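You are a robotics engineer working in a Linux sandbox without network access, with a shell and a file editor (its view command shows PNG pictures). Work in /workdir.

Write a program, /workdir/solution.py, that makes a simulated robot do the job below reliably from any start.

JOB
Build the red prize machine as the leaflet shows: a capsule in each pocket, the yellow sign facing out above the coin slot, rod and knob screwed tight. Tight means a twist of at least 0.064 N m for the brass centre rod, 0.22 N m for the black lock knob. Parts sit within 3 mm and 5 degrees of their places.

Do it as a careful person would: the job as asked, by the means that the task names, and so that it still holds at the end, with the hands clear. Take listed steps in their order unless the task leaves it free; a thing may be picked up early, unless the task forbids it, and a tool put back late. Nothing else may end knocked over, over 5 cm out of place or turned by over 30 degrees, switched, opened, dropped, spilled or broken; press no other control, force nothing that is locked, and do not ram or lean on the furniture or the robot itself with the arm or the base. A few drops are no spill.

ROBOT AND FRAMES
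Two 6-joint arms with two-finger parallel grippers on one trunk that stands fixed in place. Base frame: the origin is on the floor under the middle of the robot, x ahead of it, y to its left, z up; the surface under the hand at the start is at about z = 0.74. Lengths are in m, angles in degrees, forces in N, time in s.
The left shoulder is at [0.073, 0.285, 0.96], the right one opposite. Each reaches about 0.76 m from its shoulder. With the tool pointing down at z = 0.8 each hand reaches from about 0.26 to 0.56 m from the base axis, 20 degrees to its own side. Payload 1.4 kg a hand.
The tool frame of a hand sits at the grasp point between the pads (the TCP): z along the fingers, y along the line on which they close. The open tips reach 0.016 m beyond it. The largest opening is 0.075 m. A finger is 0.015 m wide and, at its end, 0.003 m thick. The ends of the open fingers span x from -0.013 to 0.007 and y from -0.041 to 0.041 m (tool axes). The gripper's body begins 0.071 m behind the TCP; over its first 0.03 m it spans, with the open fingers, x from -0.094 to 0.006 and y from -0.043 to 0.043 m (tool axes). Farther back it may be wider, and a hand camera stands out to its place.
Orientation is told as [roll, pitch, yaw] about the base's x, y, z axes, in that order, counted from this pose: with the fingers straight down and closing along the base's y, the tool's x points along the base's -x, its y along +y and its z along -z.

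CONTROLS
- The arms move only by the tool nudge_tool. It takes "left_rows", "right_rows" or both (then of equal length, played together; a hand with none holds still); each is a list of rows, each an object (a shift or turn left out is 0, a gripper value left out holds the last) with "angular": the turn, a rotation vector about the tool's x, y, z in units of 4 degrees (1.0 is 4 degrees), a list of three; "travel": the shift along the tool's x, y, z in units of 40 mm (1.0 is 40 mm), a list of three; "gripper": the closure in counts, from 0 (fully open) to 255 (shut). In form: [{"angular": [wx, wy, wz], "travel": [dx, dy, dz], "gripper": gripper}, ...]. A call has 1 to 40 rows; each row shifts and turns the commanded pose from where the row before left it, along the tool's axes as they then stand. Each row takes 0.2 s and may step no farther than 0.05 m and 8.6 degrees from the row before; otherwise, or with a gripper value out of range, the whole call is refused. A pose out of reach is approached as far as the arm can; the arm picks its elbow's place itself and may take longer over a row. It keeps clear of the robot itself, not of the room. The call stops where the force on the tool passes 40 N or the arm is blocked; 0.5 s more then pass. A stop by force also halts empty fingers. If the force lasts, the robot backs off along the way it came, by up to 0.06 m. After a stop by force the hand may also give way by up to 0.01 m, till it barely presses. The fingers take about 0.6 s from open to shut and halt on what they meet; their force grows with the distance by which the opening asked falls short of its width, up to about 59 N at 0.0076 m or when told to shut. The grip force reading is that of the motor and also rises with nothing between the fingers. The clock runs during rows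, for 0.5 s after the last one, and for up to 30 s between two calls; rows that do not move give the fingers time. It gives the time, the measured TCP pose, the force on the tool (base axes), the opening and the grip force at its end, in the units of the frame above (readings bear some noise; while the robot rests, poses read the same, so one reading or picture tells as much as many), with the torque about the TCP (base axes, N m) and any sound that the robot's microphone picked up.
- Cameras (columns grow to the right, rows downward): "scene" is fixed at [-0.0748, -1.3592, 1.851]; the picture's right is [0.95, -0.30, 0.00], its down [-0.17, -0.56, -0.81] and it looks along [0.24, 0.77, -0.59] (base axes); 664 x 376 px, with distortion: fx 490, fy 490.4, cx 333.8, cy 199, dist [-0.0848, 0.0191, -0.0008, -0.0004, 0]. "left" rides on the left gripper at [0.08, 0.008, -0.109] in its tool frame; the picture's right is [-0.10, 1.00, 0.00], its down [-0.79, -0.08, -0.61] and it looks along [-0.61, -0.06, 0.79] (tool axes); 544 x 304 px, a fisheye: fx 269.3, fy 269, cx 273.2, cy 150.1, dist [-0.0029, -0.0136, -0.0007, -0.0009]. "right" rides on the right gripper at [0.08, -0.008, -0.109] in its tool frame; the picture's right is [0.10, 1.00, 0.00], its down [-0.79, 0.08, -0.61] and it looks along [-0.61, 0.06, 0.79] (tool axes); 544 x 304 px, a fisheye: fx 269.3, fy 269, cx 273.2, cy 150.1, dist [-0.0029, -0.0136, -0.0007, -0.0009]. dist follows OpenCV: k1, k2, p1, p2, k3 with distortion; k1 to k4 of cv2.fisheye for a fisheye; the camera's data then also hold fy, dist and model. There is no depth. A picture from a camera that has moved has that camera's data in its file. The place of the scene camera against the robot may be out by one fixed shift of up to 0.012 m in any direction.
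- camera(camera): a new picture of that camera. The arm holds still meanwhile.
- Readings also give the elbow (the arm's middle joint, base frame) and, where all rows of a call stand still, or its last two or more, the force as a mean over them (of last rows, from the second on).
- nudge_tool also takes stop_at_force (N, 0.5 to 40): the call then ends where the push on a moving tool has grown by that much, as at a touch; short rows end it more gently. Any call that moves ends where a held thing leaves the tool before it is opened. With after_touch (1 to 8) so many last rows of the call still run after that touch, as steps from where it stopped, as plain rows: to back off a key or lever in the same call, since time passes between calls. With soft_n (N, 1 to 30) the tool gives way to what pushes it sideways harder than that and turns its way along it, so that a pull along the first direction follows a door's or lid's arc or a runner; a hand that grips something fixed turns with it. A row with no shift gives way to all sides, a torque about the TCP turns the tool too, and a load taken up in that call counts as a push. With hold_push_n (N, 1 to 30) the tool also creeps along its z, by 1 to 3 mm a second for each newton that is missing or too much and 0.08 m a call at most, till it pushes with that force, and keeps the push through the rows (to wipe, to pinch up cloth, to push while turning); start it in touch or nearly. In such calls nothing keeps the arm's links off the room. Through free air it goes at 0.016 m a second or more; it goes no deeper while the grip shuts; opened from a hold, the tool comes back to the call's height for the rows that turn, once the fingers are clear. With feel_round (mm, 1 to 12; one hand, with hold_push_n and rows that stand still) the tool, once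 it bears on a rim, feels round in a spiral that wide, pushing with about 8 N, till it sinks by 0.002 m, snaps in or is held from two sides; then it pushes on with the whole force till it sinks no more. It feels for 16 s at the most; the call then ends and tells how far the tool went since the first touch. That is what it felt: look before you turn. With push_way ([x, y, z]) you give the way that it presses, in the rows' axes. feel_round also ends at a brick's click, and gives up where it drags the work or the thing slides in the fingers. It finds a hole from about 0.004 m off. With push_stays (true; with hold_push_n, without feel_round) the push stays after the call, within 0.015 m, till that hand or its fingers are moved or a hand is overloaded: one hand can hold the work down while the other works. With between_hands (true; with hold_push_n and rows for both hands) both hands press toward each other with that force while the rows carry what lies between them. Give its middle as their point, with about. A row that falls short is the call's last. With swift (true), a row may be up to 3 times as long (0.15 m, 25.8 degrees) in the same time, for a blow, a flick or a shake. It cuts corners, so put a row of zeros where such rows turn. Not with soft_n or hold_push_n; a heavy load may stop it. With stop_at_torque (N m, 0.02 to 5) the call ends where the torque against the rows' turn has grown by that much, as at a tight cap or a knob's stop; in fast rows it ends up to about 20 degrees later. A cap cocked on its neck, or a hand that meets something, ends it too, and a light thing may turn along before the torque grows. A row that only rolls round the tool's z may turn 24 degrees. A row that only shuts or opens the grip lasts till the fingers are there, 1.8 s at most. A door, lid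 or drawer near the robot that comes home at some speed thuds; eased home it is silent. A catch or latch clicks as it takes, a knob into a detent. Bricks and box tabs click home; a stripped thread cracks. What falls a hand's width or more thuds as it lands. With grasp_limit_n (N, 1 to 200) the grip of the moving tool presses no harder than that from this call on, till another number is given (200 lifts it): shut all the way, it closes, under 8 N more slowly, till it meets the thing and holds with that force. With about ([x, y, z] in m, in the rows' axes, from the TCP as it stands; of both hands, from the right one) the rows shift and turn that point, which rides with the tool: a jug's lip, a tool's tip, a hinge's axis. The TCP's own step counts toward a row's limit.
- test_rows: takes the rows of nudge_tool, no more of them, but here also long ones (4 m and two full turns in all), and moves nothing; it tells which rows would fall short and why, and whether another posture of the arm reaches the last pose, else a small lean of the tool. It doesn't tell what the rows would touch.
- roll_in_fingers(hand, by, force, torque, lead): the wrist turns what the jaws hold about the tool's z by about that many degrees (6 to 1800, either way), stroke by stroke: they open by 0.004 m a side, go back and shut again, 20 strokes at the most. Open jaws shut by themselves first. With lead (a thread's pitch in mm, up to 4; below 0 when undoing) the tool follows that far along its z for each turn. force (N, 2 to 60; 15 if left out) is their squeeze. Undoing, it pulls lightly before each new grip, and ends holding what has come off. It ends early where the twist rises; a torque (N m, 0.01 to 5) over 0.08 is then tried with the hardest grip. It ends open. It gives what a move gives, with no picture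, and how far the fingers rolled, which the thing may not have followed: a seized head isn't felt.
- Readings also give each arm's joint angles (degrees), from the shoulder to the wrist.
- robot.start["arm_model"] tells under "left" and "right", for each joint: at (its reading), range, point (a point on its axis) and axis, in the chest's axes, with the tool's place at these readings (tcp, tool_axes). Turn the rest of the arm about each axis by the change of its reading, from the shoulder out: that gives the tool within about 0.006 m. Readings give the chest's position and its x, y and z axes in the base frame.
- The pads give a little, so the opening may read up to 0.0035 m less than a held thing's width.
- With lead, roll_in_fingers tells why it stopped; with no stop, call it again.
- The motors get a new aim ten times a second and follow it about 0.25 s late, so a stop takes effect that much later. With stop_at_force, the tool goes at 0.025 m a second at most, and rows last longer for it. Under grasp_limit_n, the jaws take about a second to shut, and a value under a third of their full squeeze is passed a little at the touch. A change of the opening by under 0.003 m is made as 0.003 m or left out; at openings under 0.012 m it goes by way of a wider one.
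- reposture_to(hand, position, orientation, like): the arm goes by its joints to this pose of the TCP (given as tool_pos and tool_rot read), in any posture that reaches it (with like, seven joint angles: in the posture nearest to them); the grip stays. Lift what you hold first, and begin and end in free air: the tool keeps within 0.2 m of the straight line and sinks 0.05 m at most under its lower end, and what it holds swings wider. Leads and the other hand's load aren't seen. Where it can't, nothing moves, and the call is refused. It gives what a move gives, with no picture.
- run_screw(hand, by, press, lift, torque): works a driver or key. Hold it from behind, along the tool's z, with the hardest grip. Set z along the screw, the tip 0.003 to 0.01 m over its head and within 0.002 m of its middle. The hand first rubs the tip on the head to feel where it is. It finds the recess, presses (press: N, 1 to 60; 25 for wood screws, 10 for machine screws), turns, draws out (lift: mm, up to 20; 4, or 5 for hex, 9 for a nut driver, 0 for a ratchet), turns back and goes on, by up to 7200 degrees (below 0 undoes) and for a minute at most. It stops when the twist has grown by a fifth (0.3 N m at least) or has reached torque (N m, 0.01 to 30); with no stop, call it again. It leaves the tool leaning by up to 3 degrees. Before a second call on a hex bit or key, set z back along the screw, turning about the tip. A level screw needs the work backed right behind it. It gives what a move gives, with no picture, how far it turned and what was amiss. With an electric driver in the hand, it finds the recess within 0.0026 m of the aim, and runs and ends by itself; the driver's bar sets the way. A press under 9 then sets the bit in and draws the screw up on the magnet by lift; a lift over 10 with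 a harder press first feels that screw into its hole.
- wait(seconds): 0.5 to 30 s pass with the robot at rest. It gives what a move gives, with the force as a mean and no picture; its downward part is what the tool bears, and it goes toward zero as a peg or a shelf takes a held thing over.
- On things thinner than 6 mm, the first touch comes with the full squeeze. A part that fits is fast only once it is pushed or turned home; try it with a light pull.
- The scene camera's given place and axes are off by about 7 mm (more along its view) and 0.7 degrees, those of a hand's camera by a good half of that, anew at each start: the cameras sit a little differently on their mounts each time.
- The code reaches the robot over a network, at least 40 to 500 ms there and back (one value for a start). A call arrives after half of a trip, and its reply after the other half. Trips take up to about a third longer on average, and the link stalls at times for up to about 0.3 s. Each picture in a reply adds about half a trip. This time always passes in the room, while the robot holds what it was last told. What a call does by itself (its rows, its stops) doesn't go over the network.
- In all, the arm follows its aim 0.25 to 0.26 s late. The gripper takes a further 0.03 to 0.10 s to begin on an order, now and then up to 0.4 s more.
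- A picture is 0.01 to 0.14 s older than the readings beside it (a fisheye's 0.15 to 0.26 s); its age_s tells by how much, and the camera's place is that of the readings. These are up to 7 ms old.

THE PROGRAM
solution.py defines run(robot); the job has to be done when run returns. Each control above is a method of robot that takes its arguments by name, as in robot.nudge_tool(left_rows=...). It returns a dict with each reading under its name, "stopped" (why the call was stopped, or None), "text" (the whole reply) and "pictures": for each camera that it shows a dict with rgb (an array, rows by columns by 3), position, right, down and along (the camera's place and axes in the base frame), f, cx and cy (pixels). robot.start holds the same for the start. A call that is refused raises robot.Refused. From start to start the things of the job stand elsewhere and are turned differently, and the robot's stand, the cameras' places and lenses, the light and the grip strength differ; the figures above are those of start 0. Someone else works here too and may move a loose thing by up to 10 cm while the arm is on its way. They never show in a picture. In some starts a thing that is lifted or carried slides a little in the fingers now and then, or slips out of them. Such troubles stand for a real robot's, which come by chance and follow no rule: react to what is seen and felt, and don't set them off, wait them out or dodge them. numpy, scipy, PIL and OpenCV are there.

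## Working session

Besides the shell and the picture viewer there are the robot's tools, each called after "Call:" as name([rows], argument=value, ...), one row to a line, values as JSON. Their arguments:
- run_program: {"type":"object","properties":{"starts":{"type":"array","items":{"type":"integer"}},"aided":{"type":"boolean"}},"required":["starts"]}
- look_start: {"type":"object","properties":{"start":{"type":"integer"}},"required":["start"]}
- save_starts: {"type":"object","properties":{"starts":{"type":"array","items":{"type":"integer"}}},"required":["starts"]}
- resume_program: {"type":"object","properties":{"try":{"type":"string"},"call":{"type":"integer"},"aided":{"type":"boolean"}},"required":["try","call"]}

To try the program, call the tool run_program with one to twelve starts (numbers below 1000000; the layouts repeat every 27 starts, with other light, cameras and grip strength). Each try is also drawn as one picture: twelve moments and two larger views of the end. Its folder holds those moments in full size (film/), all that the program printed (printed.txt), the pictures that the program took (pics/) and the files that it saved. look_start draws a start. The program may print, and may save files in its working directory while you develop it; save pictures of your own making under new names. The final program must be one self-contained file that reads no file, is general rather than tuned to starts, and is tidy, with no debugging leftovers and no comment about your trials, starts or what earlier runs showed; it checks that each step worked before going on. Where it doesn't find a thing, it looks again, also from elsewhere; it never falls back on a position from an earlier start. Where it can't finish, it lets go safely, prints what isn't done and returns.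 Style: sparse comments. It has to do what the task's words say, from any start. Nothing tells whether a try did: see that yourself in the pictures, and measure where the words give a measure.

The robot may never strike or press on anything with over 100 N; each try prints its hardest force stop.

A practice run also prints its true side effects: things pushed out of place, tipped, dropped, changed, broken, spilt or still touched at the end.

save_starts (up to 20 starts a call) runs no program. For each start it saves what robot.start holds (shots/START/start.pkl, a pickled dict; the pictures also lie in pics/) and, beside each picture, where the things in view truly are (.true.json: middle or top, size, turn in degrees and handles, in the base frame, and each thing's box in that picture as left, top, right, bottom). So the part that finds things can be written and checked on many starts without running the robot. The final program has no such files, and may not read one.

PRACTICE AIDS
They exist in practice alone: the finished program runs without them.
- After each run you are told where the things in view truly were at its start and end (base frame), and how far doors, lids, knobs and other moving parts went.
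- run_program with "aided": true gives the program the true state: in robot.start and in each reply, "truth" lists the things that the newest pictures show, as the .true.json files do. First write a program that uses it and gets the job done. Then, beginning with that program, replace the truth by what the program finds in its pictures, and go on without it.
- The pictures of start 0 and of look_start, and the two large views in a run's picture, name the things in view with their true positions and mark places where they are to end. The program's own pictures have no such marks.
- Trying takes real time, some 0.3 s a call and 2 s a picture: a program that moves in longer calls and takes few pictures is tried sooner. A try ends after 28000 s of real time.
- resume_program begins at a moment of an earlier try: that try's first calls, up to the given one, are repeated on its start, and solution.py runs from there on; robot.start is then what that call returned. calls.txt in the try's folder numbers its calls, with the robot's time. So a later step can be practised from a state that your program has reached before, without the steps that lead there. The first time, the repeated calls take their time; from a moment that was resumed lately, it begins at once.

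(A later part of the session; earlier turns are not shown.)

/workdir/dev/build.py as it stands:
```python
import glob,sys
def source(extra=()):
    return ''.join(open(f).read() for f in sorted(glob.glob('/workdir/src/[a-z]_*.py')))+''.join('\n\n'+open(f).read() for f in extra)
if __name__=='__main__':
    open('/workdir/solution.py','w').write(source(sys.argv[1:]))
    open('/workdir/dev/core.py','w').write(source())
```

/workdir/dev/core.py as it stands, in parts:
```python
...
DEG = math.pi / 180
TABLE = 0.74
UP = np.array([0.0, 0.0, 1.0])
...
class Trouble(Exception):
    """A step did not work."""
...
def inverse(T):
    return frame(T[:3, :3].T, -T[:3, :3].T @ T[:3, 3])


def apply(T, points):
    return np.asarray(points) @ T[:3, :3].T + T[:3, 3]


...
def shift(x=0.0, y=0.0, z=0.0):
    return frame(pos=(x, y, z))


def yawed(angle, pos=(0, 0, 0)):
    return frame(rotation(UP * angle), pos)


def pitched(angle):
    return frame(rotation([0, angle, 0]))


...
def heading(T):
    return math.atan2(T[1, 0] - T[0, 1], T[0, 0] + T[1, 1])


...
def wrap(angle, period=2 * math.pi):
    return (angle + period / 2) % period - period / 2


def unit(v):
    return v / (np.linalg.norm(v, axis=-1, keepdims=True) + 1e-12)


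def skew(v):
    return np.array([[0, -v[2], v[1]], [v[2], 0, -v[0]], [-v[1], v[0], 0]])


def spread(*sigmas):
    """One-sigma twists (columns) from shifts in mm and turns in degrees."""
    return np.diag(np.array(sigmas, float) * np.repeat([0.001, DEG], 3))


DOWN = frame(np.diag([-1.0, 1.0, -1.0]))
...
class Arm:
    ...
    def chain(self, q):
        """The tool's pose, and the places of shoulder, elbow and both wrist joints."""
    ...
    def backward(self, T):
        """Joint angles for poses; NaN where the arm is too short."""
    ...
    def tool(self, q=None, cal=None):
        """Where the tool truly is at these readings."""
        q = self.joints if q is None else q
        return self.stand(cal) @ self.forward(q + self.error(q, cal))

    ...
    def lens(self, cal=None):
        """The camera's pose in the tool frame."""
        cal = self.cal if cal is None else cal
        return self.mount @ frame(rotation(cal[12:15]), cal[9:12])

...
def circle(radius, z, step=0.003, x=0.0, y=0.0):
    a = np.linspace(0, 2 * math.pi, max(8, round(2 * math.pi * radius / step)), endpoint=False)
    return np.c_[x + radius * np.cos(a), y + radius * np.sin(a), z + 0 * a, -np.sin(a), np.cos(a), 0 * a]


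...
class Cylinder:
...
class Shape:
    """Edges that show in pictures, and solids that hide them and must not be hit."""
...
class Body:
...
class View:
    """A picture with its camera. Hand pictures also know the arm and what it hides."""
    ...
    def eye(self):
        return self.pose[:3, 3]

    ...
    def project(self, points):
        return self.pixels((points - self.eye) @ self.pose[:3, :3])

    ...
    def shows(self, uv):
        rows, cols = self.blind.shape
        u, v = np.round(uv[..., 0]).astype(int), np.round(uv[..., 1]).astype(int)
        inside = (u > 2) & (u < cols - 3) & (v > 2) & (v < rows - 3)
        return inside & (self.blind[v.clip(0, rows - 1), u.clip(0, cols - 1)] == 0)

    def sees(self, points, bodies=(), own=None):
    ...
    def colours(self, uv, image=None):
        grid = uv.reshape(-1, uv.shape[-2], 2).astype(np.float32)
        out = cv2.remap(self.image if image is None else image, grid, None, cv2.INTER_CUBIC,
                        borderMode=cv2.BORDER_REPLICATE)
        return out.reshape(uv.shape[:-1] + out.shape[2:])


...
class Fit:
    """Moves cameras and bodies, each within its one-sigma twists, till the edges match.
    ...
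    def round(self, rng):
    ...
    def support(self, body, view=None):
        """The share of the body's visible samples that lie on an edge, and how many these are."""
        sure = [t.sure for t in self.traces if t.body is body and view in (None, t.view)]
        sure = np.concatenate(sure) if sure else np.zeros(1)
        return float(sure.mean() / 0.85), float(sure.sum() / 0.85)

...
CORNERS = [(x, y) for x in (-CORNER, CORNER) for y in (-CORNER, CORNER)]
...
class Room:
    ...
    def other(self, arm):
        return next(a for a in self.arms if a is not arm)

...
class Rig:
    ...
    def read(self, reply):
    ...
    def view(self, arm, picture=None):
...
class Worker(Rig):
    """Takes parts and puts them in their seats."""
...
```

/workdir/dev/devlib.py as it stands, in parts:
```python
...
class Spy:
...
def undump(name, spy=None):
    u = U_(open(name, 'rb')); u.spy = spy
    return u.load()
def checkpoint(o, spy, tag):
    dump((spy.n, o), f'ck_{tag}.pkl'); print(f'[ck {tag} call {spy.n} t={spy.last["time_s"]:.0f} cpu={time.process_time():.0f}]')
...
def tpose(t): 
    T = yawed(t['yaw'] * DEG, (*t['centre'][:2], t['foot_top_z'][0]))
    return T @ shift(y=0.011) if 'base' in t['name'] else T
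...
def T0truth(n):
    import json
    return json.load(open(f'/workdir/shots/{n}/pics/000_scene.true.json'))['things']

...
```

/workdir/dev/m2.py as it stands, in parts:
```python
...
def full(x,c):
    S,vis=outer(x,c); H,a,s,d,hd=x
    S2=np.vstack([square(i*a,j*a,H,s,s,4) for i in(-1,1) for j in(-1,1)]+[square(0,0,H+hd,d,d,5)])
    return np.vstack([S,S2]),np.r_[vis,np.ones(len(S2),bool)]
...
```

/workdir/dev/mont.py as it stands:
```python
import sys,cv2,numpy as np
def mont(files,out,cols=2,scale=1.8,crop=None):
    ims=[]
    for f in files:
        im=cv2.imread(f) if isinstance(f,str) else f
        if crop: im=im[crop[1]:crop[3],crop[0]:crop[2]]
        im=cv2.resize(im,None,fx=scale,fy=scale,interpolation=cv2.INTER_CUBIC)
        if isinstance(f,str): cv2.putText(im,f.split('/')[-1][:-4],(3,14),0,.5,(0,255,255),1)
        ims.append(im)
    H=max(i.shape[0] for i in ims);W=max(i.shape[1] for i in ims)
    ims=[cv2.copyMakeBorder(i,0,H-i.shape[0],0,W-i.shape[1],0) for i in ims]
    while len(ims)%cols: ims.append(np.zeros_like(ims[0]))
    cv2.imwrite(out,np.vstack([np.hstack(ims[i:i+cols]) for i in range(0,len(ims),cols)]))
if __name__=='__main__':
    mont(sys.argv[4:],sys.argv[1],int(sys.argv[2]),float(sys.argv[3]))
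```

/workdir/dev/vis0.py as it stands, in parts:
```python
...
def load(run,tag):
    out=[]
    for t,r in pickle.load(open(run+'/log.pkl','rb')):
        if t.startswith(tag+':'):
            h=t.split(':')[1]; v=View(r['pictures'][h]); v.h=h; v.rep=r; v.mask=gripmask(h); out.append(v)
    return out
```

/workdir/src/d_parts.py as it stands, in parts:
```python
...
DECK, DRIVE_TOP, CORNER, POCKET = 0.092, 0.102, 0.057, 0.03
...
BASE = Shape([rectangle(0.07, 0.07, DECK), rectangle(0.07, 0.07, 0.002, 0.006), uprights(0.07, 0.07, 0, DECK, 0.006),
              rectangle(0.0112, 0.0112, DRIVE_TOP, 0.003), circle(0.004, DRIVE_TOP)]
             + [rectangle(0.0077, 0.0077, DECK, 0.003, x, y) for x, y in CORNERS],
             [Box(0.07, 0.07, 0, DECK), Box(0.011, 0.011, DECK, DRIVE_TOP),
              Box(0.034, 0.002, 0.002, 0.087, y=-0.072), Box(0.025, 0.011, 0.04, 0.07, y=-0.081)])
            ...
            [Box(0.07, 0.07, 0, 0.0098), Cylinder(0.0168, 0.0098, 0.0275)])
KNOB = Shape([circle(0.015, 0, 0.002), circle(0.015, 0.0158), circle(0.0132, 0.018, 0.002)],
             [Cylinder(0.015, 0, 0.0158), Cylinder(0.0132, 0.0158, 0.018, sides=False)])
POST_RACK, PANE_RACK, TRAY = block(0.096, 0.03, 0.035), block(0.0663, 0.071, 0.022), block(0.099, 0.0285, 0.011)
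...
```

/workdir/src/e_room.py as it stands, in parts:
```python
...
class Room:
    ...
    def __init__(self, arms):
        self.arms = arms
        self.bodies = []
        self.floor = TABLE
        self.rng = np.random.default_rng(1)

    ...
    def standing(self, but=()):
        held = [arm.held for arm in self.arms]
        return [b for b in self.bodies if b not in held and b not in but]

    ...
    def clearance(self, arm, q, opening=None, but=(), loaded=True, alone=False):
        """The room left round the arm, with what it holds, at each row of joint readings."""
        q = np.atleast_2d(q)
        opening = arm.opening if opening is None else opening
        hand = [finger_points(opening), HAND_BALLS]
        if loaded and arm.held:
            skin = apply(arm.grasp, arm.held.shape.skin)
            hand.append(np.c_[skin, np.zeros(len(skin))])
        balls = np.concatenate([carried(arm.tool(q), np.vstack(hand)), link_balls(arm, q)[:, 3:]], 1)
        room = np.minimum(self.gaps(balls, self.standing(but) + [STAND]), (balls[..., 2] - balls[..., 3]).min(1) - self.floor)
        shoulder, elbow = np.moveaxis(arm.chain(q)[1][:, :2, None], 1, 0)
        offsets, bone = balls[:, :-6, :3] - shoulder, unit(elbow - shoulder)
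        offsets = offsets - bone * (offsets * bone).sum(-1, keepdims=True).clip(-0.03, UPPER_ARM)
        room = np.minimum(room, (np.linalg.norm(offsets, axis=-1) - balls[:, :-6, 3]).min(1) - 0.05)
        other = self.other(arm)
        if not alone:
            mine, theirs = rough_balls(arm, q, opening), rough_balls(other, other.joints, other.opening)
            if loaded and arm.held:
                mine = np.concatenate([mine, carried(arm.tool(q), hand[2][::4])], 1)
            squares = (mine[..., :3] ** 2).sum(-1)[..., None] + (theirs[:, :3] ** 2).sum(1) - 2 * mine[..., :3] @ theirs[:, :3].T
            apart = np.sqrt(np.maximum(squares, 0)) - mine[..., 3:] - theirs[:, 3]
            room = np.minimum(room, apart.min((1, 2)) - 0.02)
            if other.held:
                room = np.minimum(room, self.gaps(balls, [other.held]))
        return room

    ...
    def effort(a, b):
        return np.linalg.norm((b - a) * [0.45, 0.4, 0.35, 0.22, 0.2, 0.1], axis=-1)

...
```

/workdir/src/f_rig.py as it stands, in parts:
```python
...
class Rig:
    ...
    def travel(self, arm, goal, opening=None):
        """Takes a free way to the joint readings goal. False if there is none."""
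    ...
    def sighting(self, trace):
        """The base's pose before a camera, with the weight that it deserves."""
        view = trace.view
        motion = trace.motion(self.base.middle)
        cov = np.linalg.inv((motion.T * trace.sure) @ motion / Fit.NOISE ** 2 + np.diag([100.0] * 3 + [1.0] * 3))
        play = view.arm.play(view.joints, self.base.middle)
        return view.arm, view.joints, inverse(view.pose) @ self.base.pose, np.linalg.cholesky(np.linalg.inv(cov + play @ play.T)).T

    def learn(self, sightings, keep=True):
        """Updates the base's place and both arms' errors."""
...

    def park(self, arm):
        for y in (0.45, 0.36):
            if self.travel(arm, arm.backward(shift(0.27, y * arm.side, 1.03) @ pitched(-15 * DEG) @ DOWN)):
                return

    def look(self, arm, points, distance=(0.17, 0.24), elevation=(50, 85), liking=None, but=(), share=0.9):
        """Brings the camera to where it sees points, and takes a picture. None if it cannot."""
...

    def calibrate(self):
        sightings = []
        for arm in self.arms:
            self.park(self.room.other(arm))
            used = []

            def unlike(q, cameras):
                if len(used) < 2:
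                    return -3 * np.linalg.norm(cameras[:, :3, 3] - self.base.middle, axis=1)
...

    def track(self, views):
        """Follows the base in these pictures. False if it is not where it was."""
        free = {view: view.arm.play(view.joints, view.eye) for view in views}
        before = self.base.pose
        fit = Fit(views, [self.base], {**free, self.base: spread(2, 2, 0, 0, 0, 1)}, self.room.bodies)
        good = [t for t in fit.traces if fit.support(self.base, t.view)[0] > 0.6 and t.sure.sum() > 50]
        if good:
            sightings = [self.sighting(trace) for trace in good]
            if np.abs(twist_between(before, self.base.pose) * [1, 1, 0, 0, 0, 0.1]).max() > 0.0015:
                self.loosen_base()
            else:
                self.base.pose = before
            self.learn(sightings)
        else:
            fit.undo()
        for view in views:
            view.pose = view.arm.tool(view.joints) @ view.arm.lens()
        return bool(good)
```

```bash
cd /workdir && export OPENBLAS_NUM_THREADS=1 && python3 - <<'E'
p='src/d_parts.py'; s=open(p).read()
s=s.replace('''KNOB = Shape([circle(0.015, 0, 0.002), circle(0.015, 0.0158), circle(0.0132, 0.018, 0.002)],
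             [Cylinder(0.015, 0, 0.0158), Cylinder(0.0132, 0.0158, 0.018, sides=False)])''','''KNOB = Shape([circle(0.015, 0, 0.002), circle(0.015, 0.016), circle(0.0132, 0.0185, 0.002)],
             [Cylinder(0.015, 0, 0.016), Cylinder(0.0132, 0.016, 0.0185, sides=False)])''')
open(p,'w').write(s)
E
cat > src/c_wfind.py <<'E'


# ---------------------------------------------------------------- searching pictures

def redness(rgb):
    r, g, b = np.moveaxis(rgb, -1, 0)
    return np.clip(((r - np.maximum(g, b)) / (r + 25) - 0.22) / 0.15, 0, 1) * (g - b < 0.45 * (r - b))


def red_boxes(view, half, height):
    """Poses, best first, at which a box on the table fills a red patch of the picture."""
    red = cv2.GaussianBlur(redness(view.image).astype(np.float32), (0, 0), 0.8)
    x, y = np.meshgrid(np.arange(0.2, 0.9, 0.006), np.arange(-0.5, 0.5, 0.006))
    spots = np.stack([x.ravel(), y.ravel(), np.full(x.size, TABLE)], 1)
    spots = spots[view.colours(view.project(spots + UP * height)[None], red)[0] > 0.4]
    corners = np.array(list(itertools.product((-half, half), (-half, half), (0, height))))
    scored = []
    for spot, angle in itertools.product(spots, np.arange(0, 90, 6) * DEG):
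        uv = view.project(apply(yawed(angle, spot), corners))
        low = np.maximum(uv.min(0).astype(int) - 4, 0)
        patch = red[low[1]:int(uv[:, 1].max()) + 5, low[0]:int(uv[:, 0].max()) + 5]
        if patch.size:
            mask = np.zeros(patch.shape, np.uint8)
            cv2.fillConvexPoly(mask, cv2.convexHull(((uv - low) * 8).astype(np.int32)), 1, shift=3)
            scored.append((float((patch * mask).sum() - 0.4 * mask.sum()), yawed(angle, spot)))
    best = []
    for score, pose in sorted(scored, key=lambda entry: -entry[0]):
        if score > 0 and all(np.linalg.norm(pose[:3, 3] - other[:3, 3]) > 0.08 for other in best):
            best.append(pose)
    return best
E
python3 dev/build.py && cat > dev/f3.py <<'E'
exec(open('/workdir/dev/lay.py').read().split("if __name__")[0])
for n in range(29):
    st=pickle.load(open(f'/workdir/shots/{n}/start.pkl','rb')); v=View(st['pictures']['scene'])
    T=tpose([t for t in T0truth(n) if 'base' in t['name']][0]); t0=time.time()
    c=red_boxes(v,0.07,DECK)
    if not c: print(n,'none'); continue
    e=lambda P:'%4.0f %4.0f %4.0f'%(*((P[:2,3]-T[:2,3])*1e3),wrap(heading(P)-heading(T),math.pi/2)/DEG)
    b=Body('b',BASE,c[0]); f=Fit([v],[b],{b:spread(6,6,0,0,0,5)})
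    print(n,len(c),e(c[0]),'|',e(b.pose),'%.2f'%f.support(b)[0],'%.1fs'%(time.time()-t0))
E
python3 dev/f3.py
```

```text
0 1  -26   -9    2 |  -23  -12    1 0.64 1.4s
1 3  177  431   29 |  189  424   37 0.24 1.7s
2 8  -35    3    3 |  -31    7   -0 0.94 2.1s
3 8   14  -17    1 |   12  -12    0 0.84 2.4s
4 8   16  -58   -6 |   18  -62   -9 0.57 2.5s
5 2   38  -28  -24 |   37  -24  -32 0.28 1.0s
6 2   12  -17  -23 |    2  -17  -11 0.40 1.0s
7 7  -18   27    4 |  -21   31    0 0.77 2.0s
8 7   14   -8    1 |    4   -5   -0 0.83 2.0s
9 3   -1   -8    4 |    2   -0   -1 0.68 1.6s
10 8  -19   -0    3 |  -19    8    0 0.93 2.2s
11 6  -25    2    1 |  -12    4   -0 0.99 1.8s
12 7   18  -10    1 |   15  -15   -0 0.93 2.0s
13 9  -77  514    4 |  -82  523    1 0.44 1.9s
14 none
15 7   44  -18    2 |   45  -16    0 0.89 1.9s
16 4   16    1   -1 |    1    5   -0 0.79 1.4s
17 5   -4   10    2 |   -4   10    1 0.84 1.9s
18 3   -1  -16   -3 |   -3   -9    1 0.42 1.1s
19 7   -8   -1   -1 |   -5   -9   -1 0.92 1.9s
20 3   22  -10    0 |   17    4    0 0.85 1.4s
21 7  -26  463   28 |  -31  456   24 0.25 1.8s
22 5  -15   -4   -1 |  -14   -2   -0 0.84 1.8s
23 none
24 2  135  470   28 |  132  462   18 0.27 1.0s
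25 2   43  323  -19 |   36  322  -30 0.21 1.2s
26 5   12  139    7 |   20  144   -3 0.32 1.6s
27 9   -2  -15    2 |    1  -16   -0 0.90 2.6s
28 2  171  437   23 |  156  441   30 0.23 1.5s
```

```bash
cd /workdir && python3 dev/mont.py /tmp/m.png 4 0.75 shots/{1,4,5,13,14,21,23,25}/pics/000_scene.png
```

```text
(no output)
```

View /tmp/m.png

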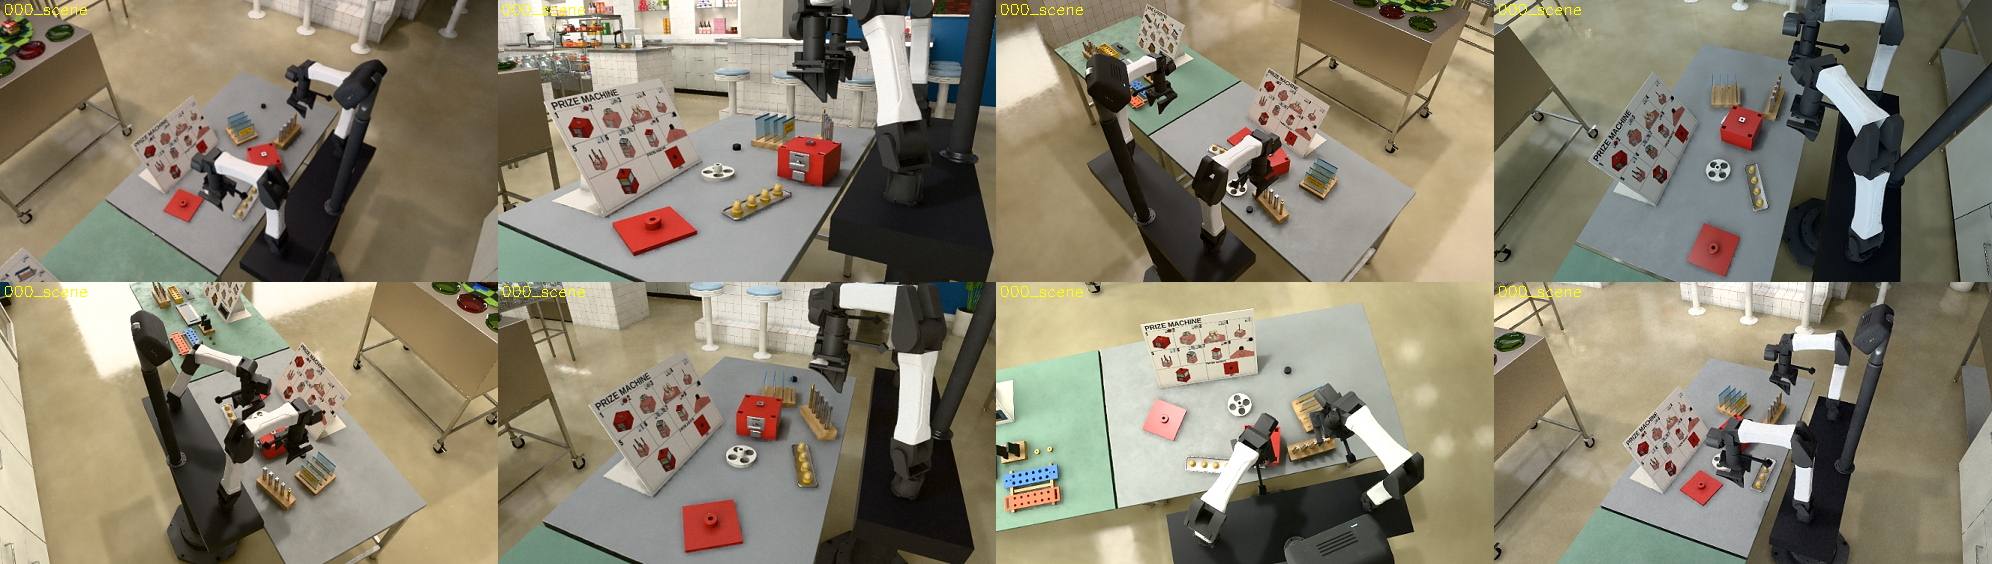

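```bash
cd /workdir && export OPENBLAS_NUM_THREADS=1 && cat > src/c_wfind.py <<'E'


# ---------------------------------------------------------------- searching pictures

def redness(rgb):
    r, g, b = np.moveaxis(rgb, -1, 0)
    return np.clip(((r - np.maximum(g, b)) / (r + 25) - 0.22) / 0.15, 0, 1) * (g - b < 0.45 * (r - b))


def table_grid(step, x=(0.18, 0.86), y=(-0.62, 0.62)):
    xs, ys = np.meshgrid(np.arange(*x, step), np.arange(*y, step), indexing="ij")
    return np.stack([xs, ys, np.full(xs.shape, TABLE)], -1)


def red_boxes(view, half, height, spots):
    """Poses, best first, at which a box on one of the spots fills a red patch of the picture."""
    red = np.where(view.blind, 0.4, redness(view.image)).astype(np.float32)
    tops = view.project(spots + UP * height)
    spots = spots[view.shows(tops) & (view.colours(tops[None], cv2.blur(red, (15, 15)))[0] > 0.5)]
    corners = np.array(list(itertools.product((-half, 0, half), (-half, 0, half), (0, height))))
    scored = []
    for spot, angle in itertools.product(spots, np.arange(0, 90, 6) * DEG):
        pose = yawed(angle, spot)
        uv = view.project(apply(pose, corners))
        low = np.maximum(uv.min(0).astype(int), 0)
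        patch = red[low[1]:int(uv[:, 1].max()) + 1:2, low[0]:int(uv[:, 0].max()) + 1:2]
        mask = cv2.fillConvexPoly(np.zeros(patch.shape, np.uint8), cv2.convexHull(((uv - low) * 4).astype(np.int32)), 1, shift=3)
        scored.append((float((patch[mask > 0] - 0.4).sum()), pose))
    best = []
    for score, pose in sorted(scored, key=lambda entry: -entry[0]):
        if score > 50 and all(np.linalg.norm(pose[:3, 3] - other[:3, 3]) > 0.08 for other in best):
            best.append(pose)
    return best
E
python3 - <<'E'
p='src/f_rig.py'; s=open(p).read()
a=s.index('    def calibrate(self'); b=s.index('    def track(self')
s=s[:a]+'''    def frame_base(self, view, rough):
        """Moves the view till the base's edges match. Returns their trace, or None."""
        if rough:
            spots = table_grid(0.008).reshape(-1, 3)
            near = red_boxes(view, 0.07, DECK, spots[np.linalg.norm(spots - self.base.pos, axis=1) < 0.09])
            if near:
                turn = wrap(heading(near[0]) - heading(self.base.pose), math.pi / 2)
                view.pose = self.base.pose @ inverse(yawed(heading(self.base.pose) + turn, near[0][:3, 3])) @ view.pose
            orbit = np.vstack([skew(self.base.middle - view.eye), np.eye(3)]) * 2 * DEG
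            Fit([view], [self.base], {view: np.hstack([spread(6, 6, 6, 0.3, 0.3, 0.3), orbit])}, self.room.bodies)
        fit = Fit([view], [self.base], {view: spread(4, 4, 4, 1, 1, 1)}, self.room.bodies)
        share, count = fit.support(self.base)
        return fit.traces[0] if share > 0.7 and count > 80 else None

    def find_base(self):
        spots = table_grid(0.01).reshape(-1, 3)
        for (x, y), arm in itertools.product(((0.45, 0), (0.62, 0), (0.33, 0), (0.5, -0.2), (0.5, 0.2)), self.arms[::-1]):
            self.park(self.room.other(arm))
            view = self.look(arm, np.array([[x, y, TABLE + DECK]]), (0.32, 0.45), (45, 85))
            for pose in red_boxes(view, 0.07, DECK, spots)[:3] if view else ():
                self.base.pose, view.pose = pose, arm.tool(view.joints) @ arm.lens()
                trace = self.frame_base(view, True)
                if trace:
                    self.room.bodies.append(self.base)
                    return self.learn([self.sighting(trace)], keep=False)
        raise Trouble("the base is not to be seen")

    def calibrate(self, count):
        """Looks at the base from many postures of each arm. Returns the views."""
        sightings, views = [], []
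        for arm in self.arms[::-1]:
            self.park(self.room.other(arm))
            used = []

            def unlike(q, cameras):
                if len(used) < 2 and not self.calibrated or not used:
                    return -3 * np.linalg.norm(cameras[:, :3, 3] - self.base.middle, axis=1)
                return np.linalg.norm((q[:, None] - used) * [1, 1, 1, 1, 1.3, 0.5], axis=-1).min(1)

            for _ in range(2 * count):
                deck = apply(self.base.pose, [(x, y, DECK + 0.001) for x, y in CORNERS])
                view = self.look(arm, deck, (0.2, 0.42), (35, 85), unlike, share=0.5)
                trace = view and self.frame_base(view, len(used) < 4 and not self.calibrated)
                if trace:
                    used.append(view.joints)
                    views.append(view)
                    sightings.append(self.sighting(trace))
                    self.learn(sightings, keep=False)
                if len(used) == count:
                    break
            if len(used) < count / 2:
                raise Trouble(f"the {arm.name} hand got no good look at the base")
        self.learn(sightings)
        self.calibrated = True
        for view in views:
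            view.pose = view.arm.tool(view.joints) @ view.arm.lens()
        return views

    def survey(self, views, cells, times=2, most=10):
        """Adds views till each of these places on the table has been seen that many times."""
        def covers(view):
            rays = view.eye - cells
            return view.sees(cells, self.room.standing()) & (np.linalg.norm(rays, axis=1) < 0.58) & (unit(rays)[:, 2] > 0.5)

        lacking = np.maximum(times - sum(1.0 * covers(view) for view in views), np.zeros(len(cells)))
        near = np.exp(-((cells[:, None] - cells) ** 2).sum(-1) / 0.13 ** 2)
        for _ in range(most):
            best = np.argmax(near @ lacking)
            if near[best] @ lacking < 0.12 * near.sum(1).max():
                break
            arm = self.left if cells[best, 1] > self.room.rng.normal(0, 0.05) else self.right
            self.park(self.room.other(arm))
            view = self.look(arm, cells[best][None], (0.3, 0.48), (45, 88),
                             lambda q, cameras: self.room.rng.uniform(0, 0.5, len(q)), share=0)
            if view:
                views = views + [view]
            lacking = np.maximum(lacking - (covers(view) if view else near[best]), 0)
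        return views

'''+s[b:]
s=s.replace('''    def park(self, arm):
        for y in (0.45, 0.36):
            if self.travel(arm, arm.backward(shift(0.27, y * arm.side, 1.03) @ pitched(-15 * DEG) @ DOWN)):
                return
''','''    def park(self, arm):
        for y in (0.45, 0.36):
            goal = arm.backward(shift(0.27, y * arm.side, 1.03) @ pitched(-15 * DEG) @ DOWN)
            if self.room.effort(arm.joints, goal) < 0.03 or self.travel(arm, goal):
                return
''')
open(p,'w').write(s)
p='src/e_room.py'; s=open(p).read()
s=s.replace("        self.floor = TABLE\n","        self.floor, self.wall = TABLE + 0.145, 0.66\n")
s=s.replace('''        shoulder, elbow = np.moveaxis(arm.chain(q)[1][:, :2, None], 1, 0)''','''        room = np.minimum(room, (self.wall + 0.3 * (balls[..., 2] - TABLE) - balls[..., 0] - balls[..., 3]).min(1))
        shoulder, elbow = np.moveaxis(arm.chain(q)[1][:, :2, None], 1, 0)''')
open(p,'w').write(s)
E
cat > dev/x15.py <<'E'
@guarded
def run(robot):
    spy = Spy(robot); rig = Worker(spy)
    fb = rig.frame_base; log = []
    def frame_base(view, rough):
        t = fb(view, rough); log.append(view.arm.name[0] + ('%.2f' % (t.sure.mean() / .85) if t else '-')); return t
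    rig.frame_base = frame_base
    rig.find_base(); print('found', spy.n, rig.base.pos, heading(rig.base.pose) / DEG)
    views = rig.calibrate(8); n = len(views); print(*log, 'calls', spy.n, rig.base.pos * 1e3, heading(rig.base.pose) / DEG)
    views = rig.survey(views, table_grid(0.04, (0.22, 0.76), (-0.48, 0.56)).reshape(-1, 3)); print('extra', len(views) - n)
    del rig.frame_base
    rig.seen = views
    checkpoint(rig, spy, 'survey')
E
python3 dev/build.py dev/devlib.py dev/x15.py
```

```text
(no output)
```

Call:
run_program(starts=[5,12,21])

```text
start 5: the program ran to its end; ended at 118 s after 58 calls; force stops 0; side effects: none; picture: runs/024_start5/film.png
truly, at the start (base frame, m): prize machine base middle [0.598, -0.115, 0.791], turned 72.0 degrees; pocket wheel middle [0.38, -0.096, 0.758], turned 18.0 degrees; yellow capsule middle [0.471, 0.166, 0.76], turned -77.0 degrees; yellow capsule middle [0.482, 0.12, 0.76], turned -77.0 degrees; yellow capsule middle [0.492, 0.074, 0.76], turned -77.0 degrees; yellow capsule middle [0.503, 0.028, 0.76], turned -77.0 degrees; corner post middle [0.427, -0.203, 0.807], turned -98.0 degrees; corner post middle [0.422, -0.239, 0.807], turned -98.0 degrees; corner post middle [0.418, -0.275, 0.807], turned -98.0 degrees; corner post middle [0.413, -0.31, 0.807], turned -98.0 degrees; sign pane middle [0.626, -0.355, 0.795], turned -82.0 degrees; plain pane middle [0.662, -0.35, 0.795], turned -82.0 degrees; plain pane middle [0.697, -0.345, 0.795], turned -82.0 degrees; plain pane middle [0.733, -0.34, 0.795], turned -82.0 degrees; prize machine lid middle [0.627, 0.099, 0.754], turned 179.0 degrees; brass centre rod middle [0.408, -0.346, 0.811], turned -98.0 degrees
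truly, at the end (base frame, m): prize machine base middle [0.598, -0.115, 0.791], turned 72.0 degrees; pocket wheel middle [0.38, -0.096, 0.758], turned 18.0 degrees; yellow capsule middle [0.471, 0.166, 0.76], turned -77.0 degrees; yellow capsule middle [0.482, 0.12, 0.76], turned -77.0 degrees; yellow capsule middle [0.492, 0.074, 0.76], turned -77.0 degrees; yellow capsule middle [0.503, 0.028, 0.76], turned -77.0 degrees; corner post middle [0.427, -0.203, 0.807], turned -98.0 degrees; corner post middle [0.422, -0.239, 0.807], turned -98.0 degrees; corner post middle [0.418, -0.275, 0.807], turned -98.0 degrees; corner post middle [0.413, -0.31, 0.807], turned -98.0 degrees; sign pane middle [0.626, -0.355, 0.795], turned -82.0 degrees; plain pane middle [0.662, -0.35, 0.795], turned -82.0 degrees; plain pane middle [0.697, -0.345, 0.795], turned -82.0 degrees; plain pane middle [0.733, -0.34, 0.795], turned -82.0 degrees; prize machine lid middle [0.627, 0.099, 0.754], turned 179.0 degrees; brass centre rod middle [0.408, -0.346, 0.811], turned -98.0 degrees
found 3 [ 0.59 -0.12  0.74] 70.11081021130167
r0.94 r0.99 r0.97 r0.98 r0.90 r0.96 r0.94 r0.94 r0.91 l0.97 l0.98 l0.94 l0.94 l0.96 l0.93 l0.93 l0.95 calls 37 [ 580.89 -108.58  740.  ] 71.79049517230379
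extra 10
[ck survey call 58 t=118 cpu=10]

start 12: the program ran to its end; ended at 141 s after 58 calls; force stops 0; side effects: none; picture: runs/024_start12/film.png
truly, at the start (base frame, m): prize machine base middle [0.703, -0.1, 0.791], turned 89.0 degrees; pocket wheel middle [0.49, -0.103, 0.758], turned -31.0 degrees; yellow capsule middle [0.508, 0.185, 0.76], turned -78.0 degrees; yellow capsule middle [0.518, 0.139, 0.76], turned -78.0 degrees; yellow capsule middle [0.528, 0.093, 0.76], turned -78.0 degrees; yellow capsule middle [0.538, 0.047, 0.76], turned -78.0 degrees; corner post middle [0.486, -0.227, 0.807], turned -99.0 degrees; corner post middle [0.481, -0.263, 0.807], turned -99.0 degrees; corner post middle [0.475, -0.298, 0.807], turned -99.0 degrees; corner post middle [0.47, -0.334, 0.807], turned -99.0 degrees; sign pane middle [0.664, -0.292, 0.795], turned -85.0 degrees; plain pane middle [0.7, -0.289, 0.795], turned -85.0 degrees; plain pane middle [0.736, -0.286, 0.795], turned -85.0 degrees; plain pane middle [0.772, -0.284, 0.795], turned -85.0 degrees; prize machine lid middle [0.7, 0.235, 0.754], turned -31.0 degrees; brass centre rod middle [0.464, -0.369, 0.811], turned -99.0 degrees
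truly, at the end (base frame, m): prize machine base middle [0.703, -0.1, 0.791], turned 89.0 degrees; pocket wheel middle [0.49, -0.103, 0.758], turned -31.0 degrees; yellow capsule middle [0.508, 0.185, 0.76], turned -78.0 degrees; yellow capsule middle [0.518, 0.139, 0.76], turned -78.0 degrees; yellow capsule middle [0.528, 0.093, 0.76], turned -78.0 degrees; yellow capsule middle [0.538, 0.047, 0.76], turned -78.0 degrees; corner post middle [0.486, -0.227, 0.807], turned -99.0 degrees; corner post middle [0.481, -0.263, 0.807], turned -99.0 degrees; corner post middle [0.475, -0.298, 0.807], turned -99.0 degrees; corner post middle [0.47, -0.334, 0.807], turned -99.0 degrees; sign pane middle [0.664, -0.292, 0.795], turned -85.0 degrees; plain pane middle [0.7, -0.289, 0.795], turned -85.0 degrees; plain pane middle [0.736, -0.286, 0.795], turned -85.0 degrees; plain pane middle [0.772, -0.284, 0.795], turned -85.0 degrees; prize machine lid middle [0.7, 0.235, 0.754], turned -31.0 degrees; brass centre rod middle [0.464, -0.369, 0.811], turned -99.0 degrees
found 3 [ 0.69 -0.1   0.74] -0.8519181970527645
r0.88 r0.90 r0.93 r0.86 r0.91 r0.89 r0.90 r0.90 r0.90 l0.92 l0.94 l0.91 l0.91 l0.90 l0.91 l0.93 l0.91 calls 37 [ 688.68 -102.16  740.  ] -1.2031896697715891
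extra 10
[ck survey call 58 t=140 cpu=10]

start 21: the program ran to its end; ended at 160 s after 63 calls; force stops 0; side effects: none; picture: runs/024_start21/film.png
truly, at the start (base frame, m): prize machine base middle [0.53, 0.026, 0.791], turned -172.0 degrees; pocket wheel middle [0.529, 0.202, 0.758], turned 44.0 degrees; yellow capsule middle [0.305, 0.232, 0.76], turned -70.0 degrees; yellow capsule middle [0.322, 0.188, 0.76], turned -70.0 degrees; yellow capsule middle [0.338, 0.144, 0.76], turned -70.0 degrees; yellow capsule middle [0.354, 0.1, 0.76], turned -70.0 degrees; corner post middle [0.294, -0.014, 0.807], turned -55.0 degrees; corner post middle [0.314, -0.044, 0.807], turned -55.0 degrees; corner post middle [0.335, -0.073, 0.807], turned -55.0 degrees; corner post middle [0.355, -0.103, 0.807], turned -55.0 degrees; sign pane middle [0.475, -0.225, 0.795], turned -76.0 degrees; plain pane middle [0.51, -0.217, 0.795], turned -76.0 degrees; plain pane middle [0.545, -0.208, 0.795], turned -76.0 degrees; plain pane middle [0.58, -0.2, 0.795], turned -76.0 degrees; prize machine lid middle [0.501, 0.482, 0.754], turned -148.0 degrees; brass centre rod middle [0.376, -0.132, 0.811], turned -55.0 degrees
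truly, at the end (base frame, m): prize machine base middle [0.53, 0.026, 0.791], turned -172.0 degrees; pocket wheel middle [0.529, 0.202, 0.758], turned 44.0 degrees; yellow capsule middle [0.305, 0.232, 0.76], turned -70.0 degrees; yellow capsule middle [0.322, 0.188, 0.76], turned -70.0 degrees; yellow capsule middle [0.338, 0.144, 0.76], turned -70.0 degrees; yellow capsule middle [0.354, 0.1, 0.76], turned -70.0 degrees; corner post middle [0.294, -0.014, 0.807], turned -55.0 degrees; corner post middle [0.314, -0.044, 0.807], turned -55.0 degrees; corner post middle [0.335, -0.073, 0.807], turned -55.0 degrees; corner post middle [0.355, -0.103, 0.807], turned -55.0 degrees; sign pane middle [0.475, -0.225, 0.795], turned -76.0 degrees; plain pane middle [0.51, -0.217, 0.795], turned -76.0 degrees; plain pane middle [0.545, -0.208, 0.795], turned -76.0 degrees; plain pane middle [0.58, -0.2, 0.795], turned -76.0 degrees; prize machine lid middle [0.501, 0.482, 0.754], turned -148.0 degrees; brass centre rod middle [0.376, -0.132, 0.811], turned -55.0 degrees
found 3 [0.53 0.01 0.74] 5.785542644198641
r0.89 r0.92 r0.92 r0.91 r0.90 r0.85 r0.94 r0.88 r0.93 l0.92 l0.92 l0.96 l0.97 l0.91 l0.90 l0.96 l0.98 calls 37 [529.11  14.   740.  ] 7.582625091170242
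extra 10
[ck survey call 63 t=160 cpu=10]
```

```bash
cd /workdir && export OPENBLAS_NUM_THREADS=1 && cat > dev/f4.py <<'E'
exec(open('/workdir/dev/lay.py').read().split("if __name__")[0])
ims=[]
for n in (5,12,21):
    _,r=undump(f'/workdir/runs/024_start{n}/ck_survey.pkl')
    G=table_grid(0.002)+UP*0.0; acc=0; W=0; cnt=0
    for v in r.seen:
        uv=v.project(G); rays=v.eye-G; d=np.linalg.norm(rays,axis=-1); ok=v.shows(uv)&(rays[...,2]/d>0.45)
        w=ok*(rays[...,2]/d)**6/d**4; acc=acc+v.colours(uv)*w[...,None]; W=W+w; cnt=cnt+(ok&(d<0.58)&(rays[...,2]/d>.5))
    im=(acc/(W[...,None]+1e-9)).clip(0,255).astype(np.uint8)[::-1,::-1,::-1]
    ims.append(np.vstack([im,cv2.applyColorMap((cnt*25).clip(0,255).astype(np.uint8),cv2.COLORMAP_JET)[::-1,::-1][::2]]))
    print(n,[(v.arm.name[0],*(v.eye*100).round().astype(int).tolist()) for v in r.seen[16:]])
cv2.imwrite('/tmp/m.png',np.hstack(ims))
E
python3 dev/f4.py
```

```text
5 [('l', 46, 41, 107), ('l', 52, 46, 108), ('r', 39, -28, 109), ('r', 42, -27, 113), ('r', 40, -32, 110), ('r', 39, -21, 105), ('r', 39, -15, 103), ('r', 40, -10, 106), ('r', 44, -14, 112), ('r', 33, -9, 107)]
12 [('l', 39, 35, 105), ('l', 38, 41, 112), ('l', 34, 39, 104), ('r', 18, -37, 106), ('r', 43, -16, 106), ('r', 39, -15, 107), ('r', 44, -26, 104), ('r', 51, -27, 101), ('r', 56, -23, 104), ('r', 56, -23, 106)]
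21 [('l', 51, 27, 110), ('r', 33, -35, 104), ('l', 35, 49, 109), ('r', 28, -15, 107), ('l', 42, 26, 112), ('r', 38, -18, 111), ('r', 37, -16, 114), ('l', 33, 15, 111), ('l', 34, 18, 114), ('l', 35, 26, 110)]
```

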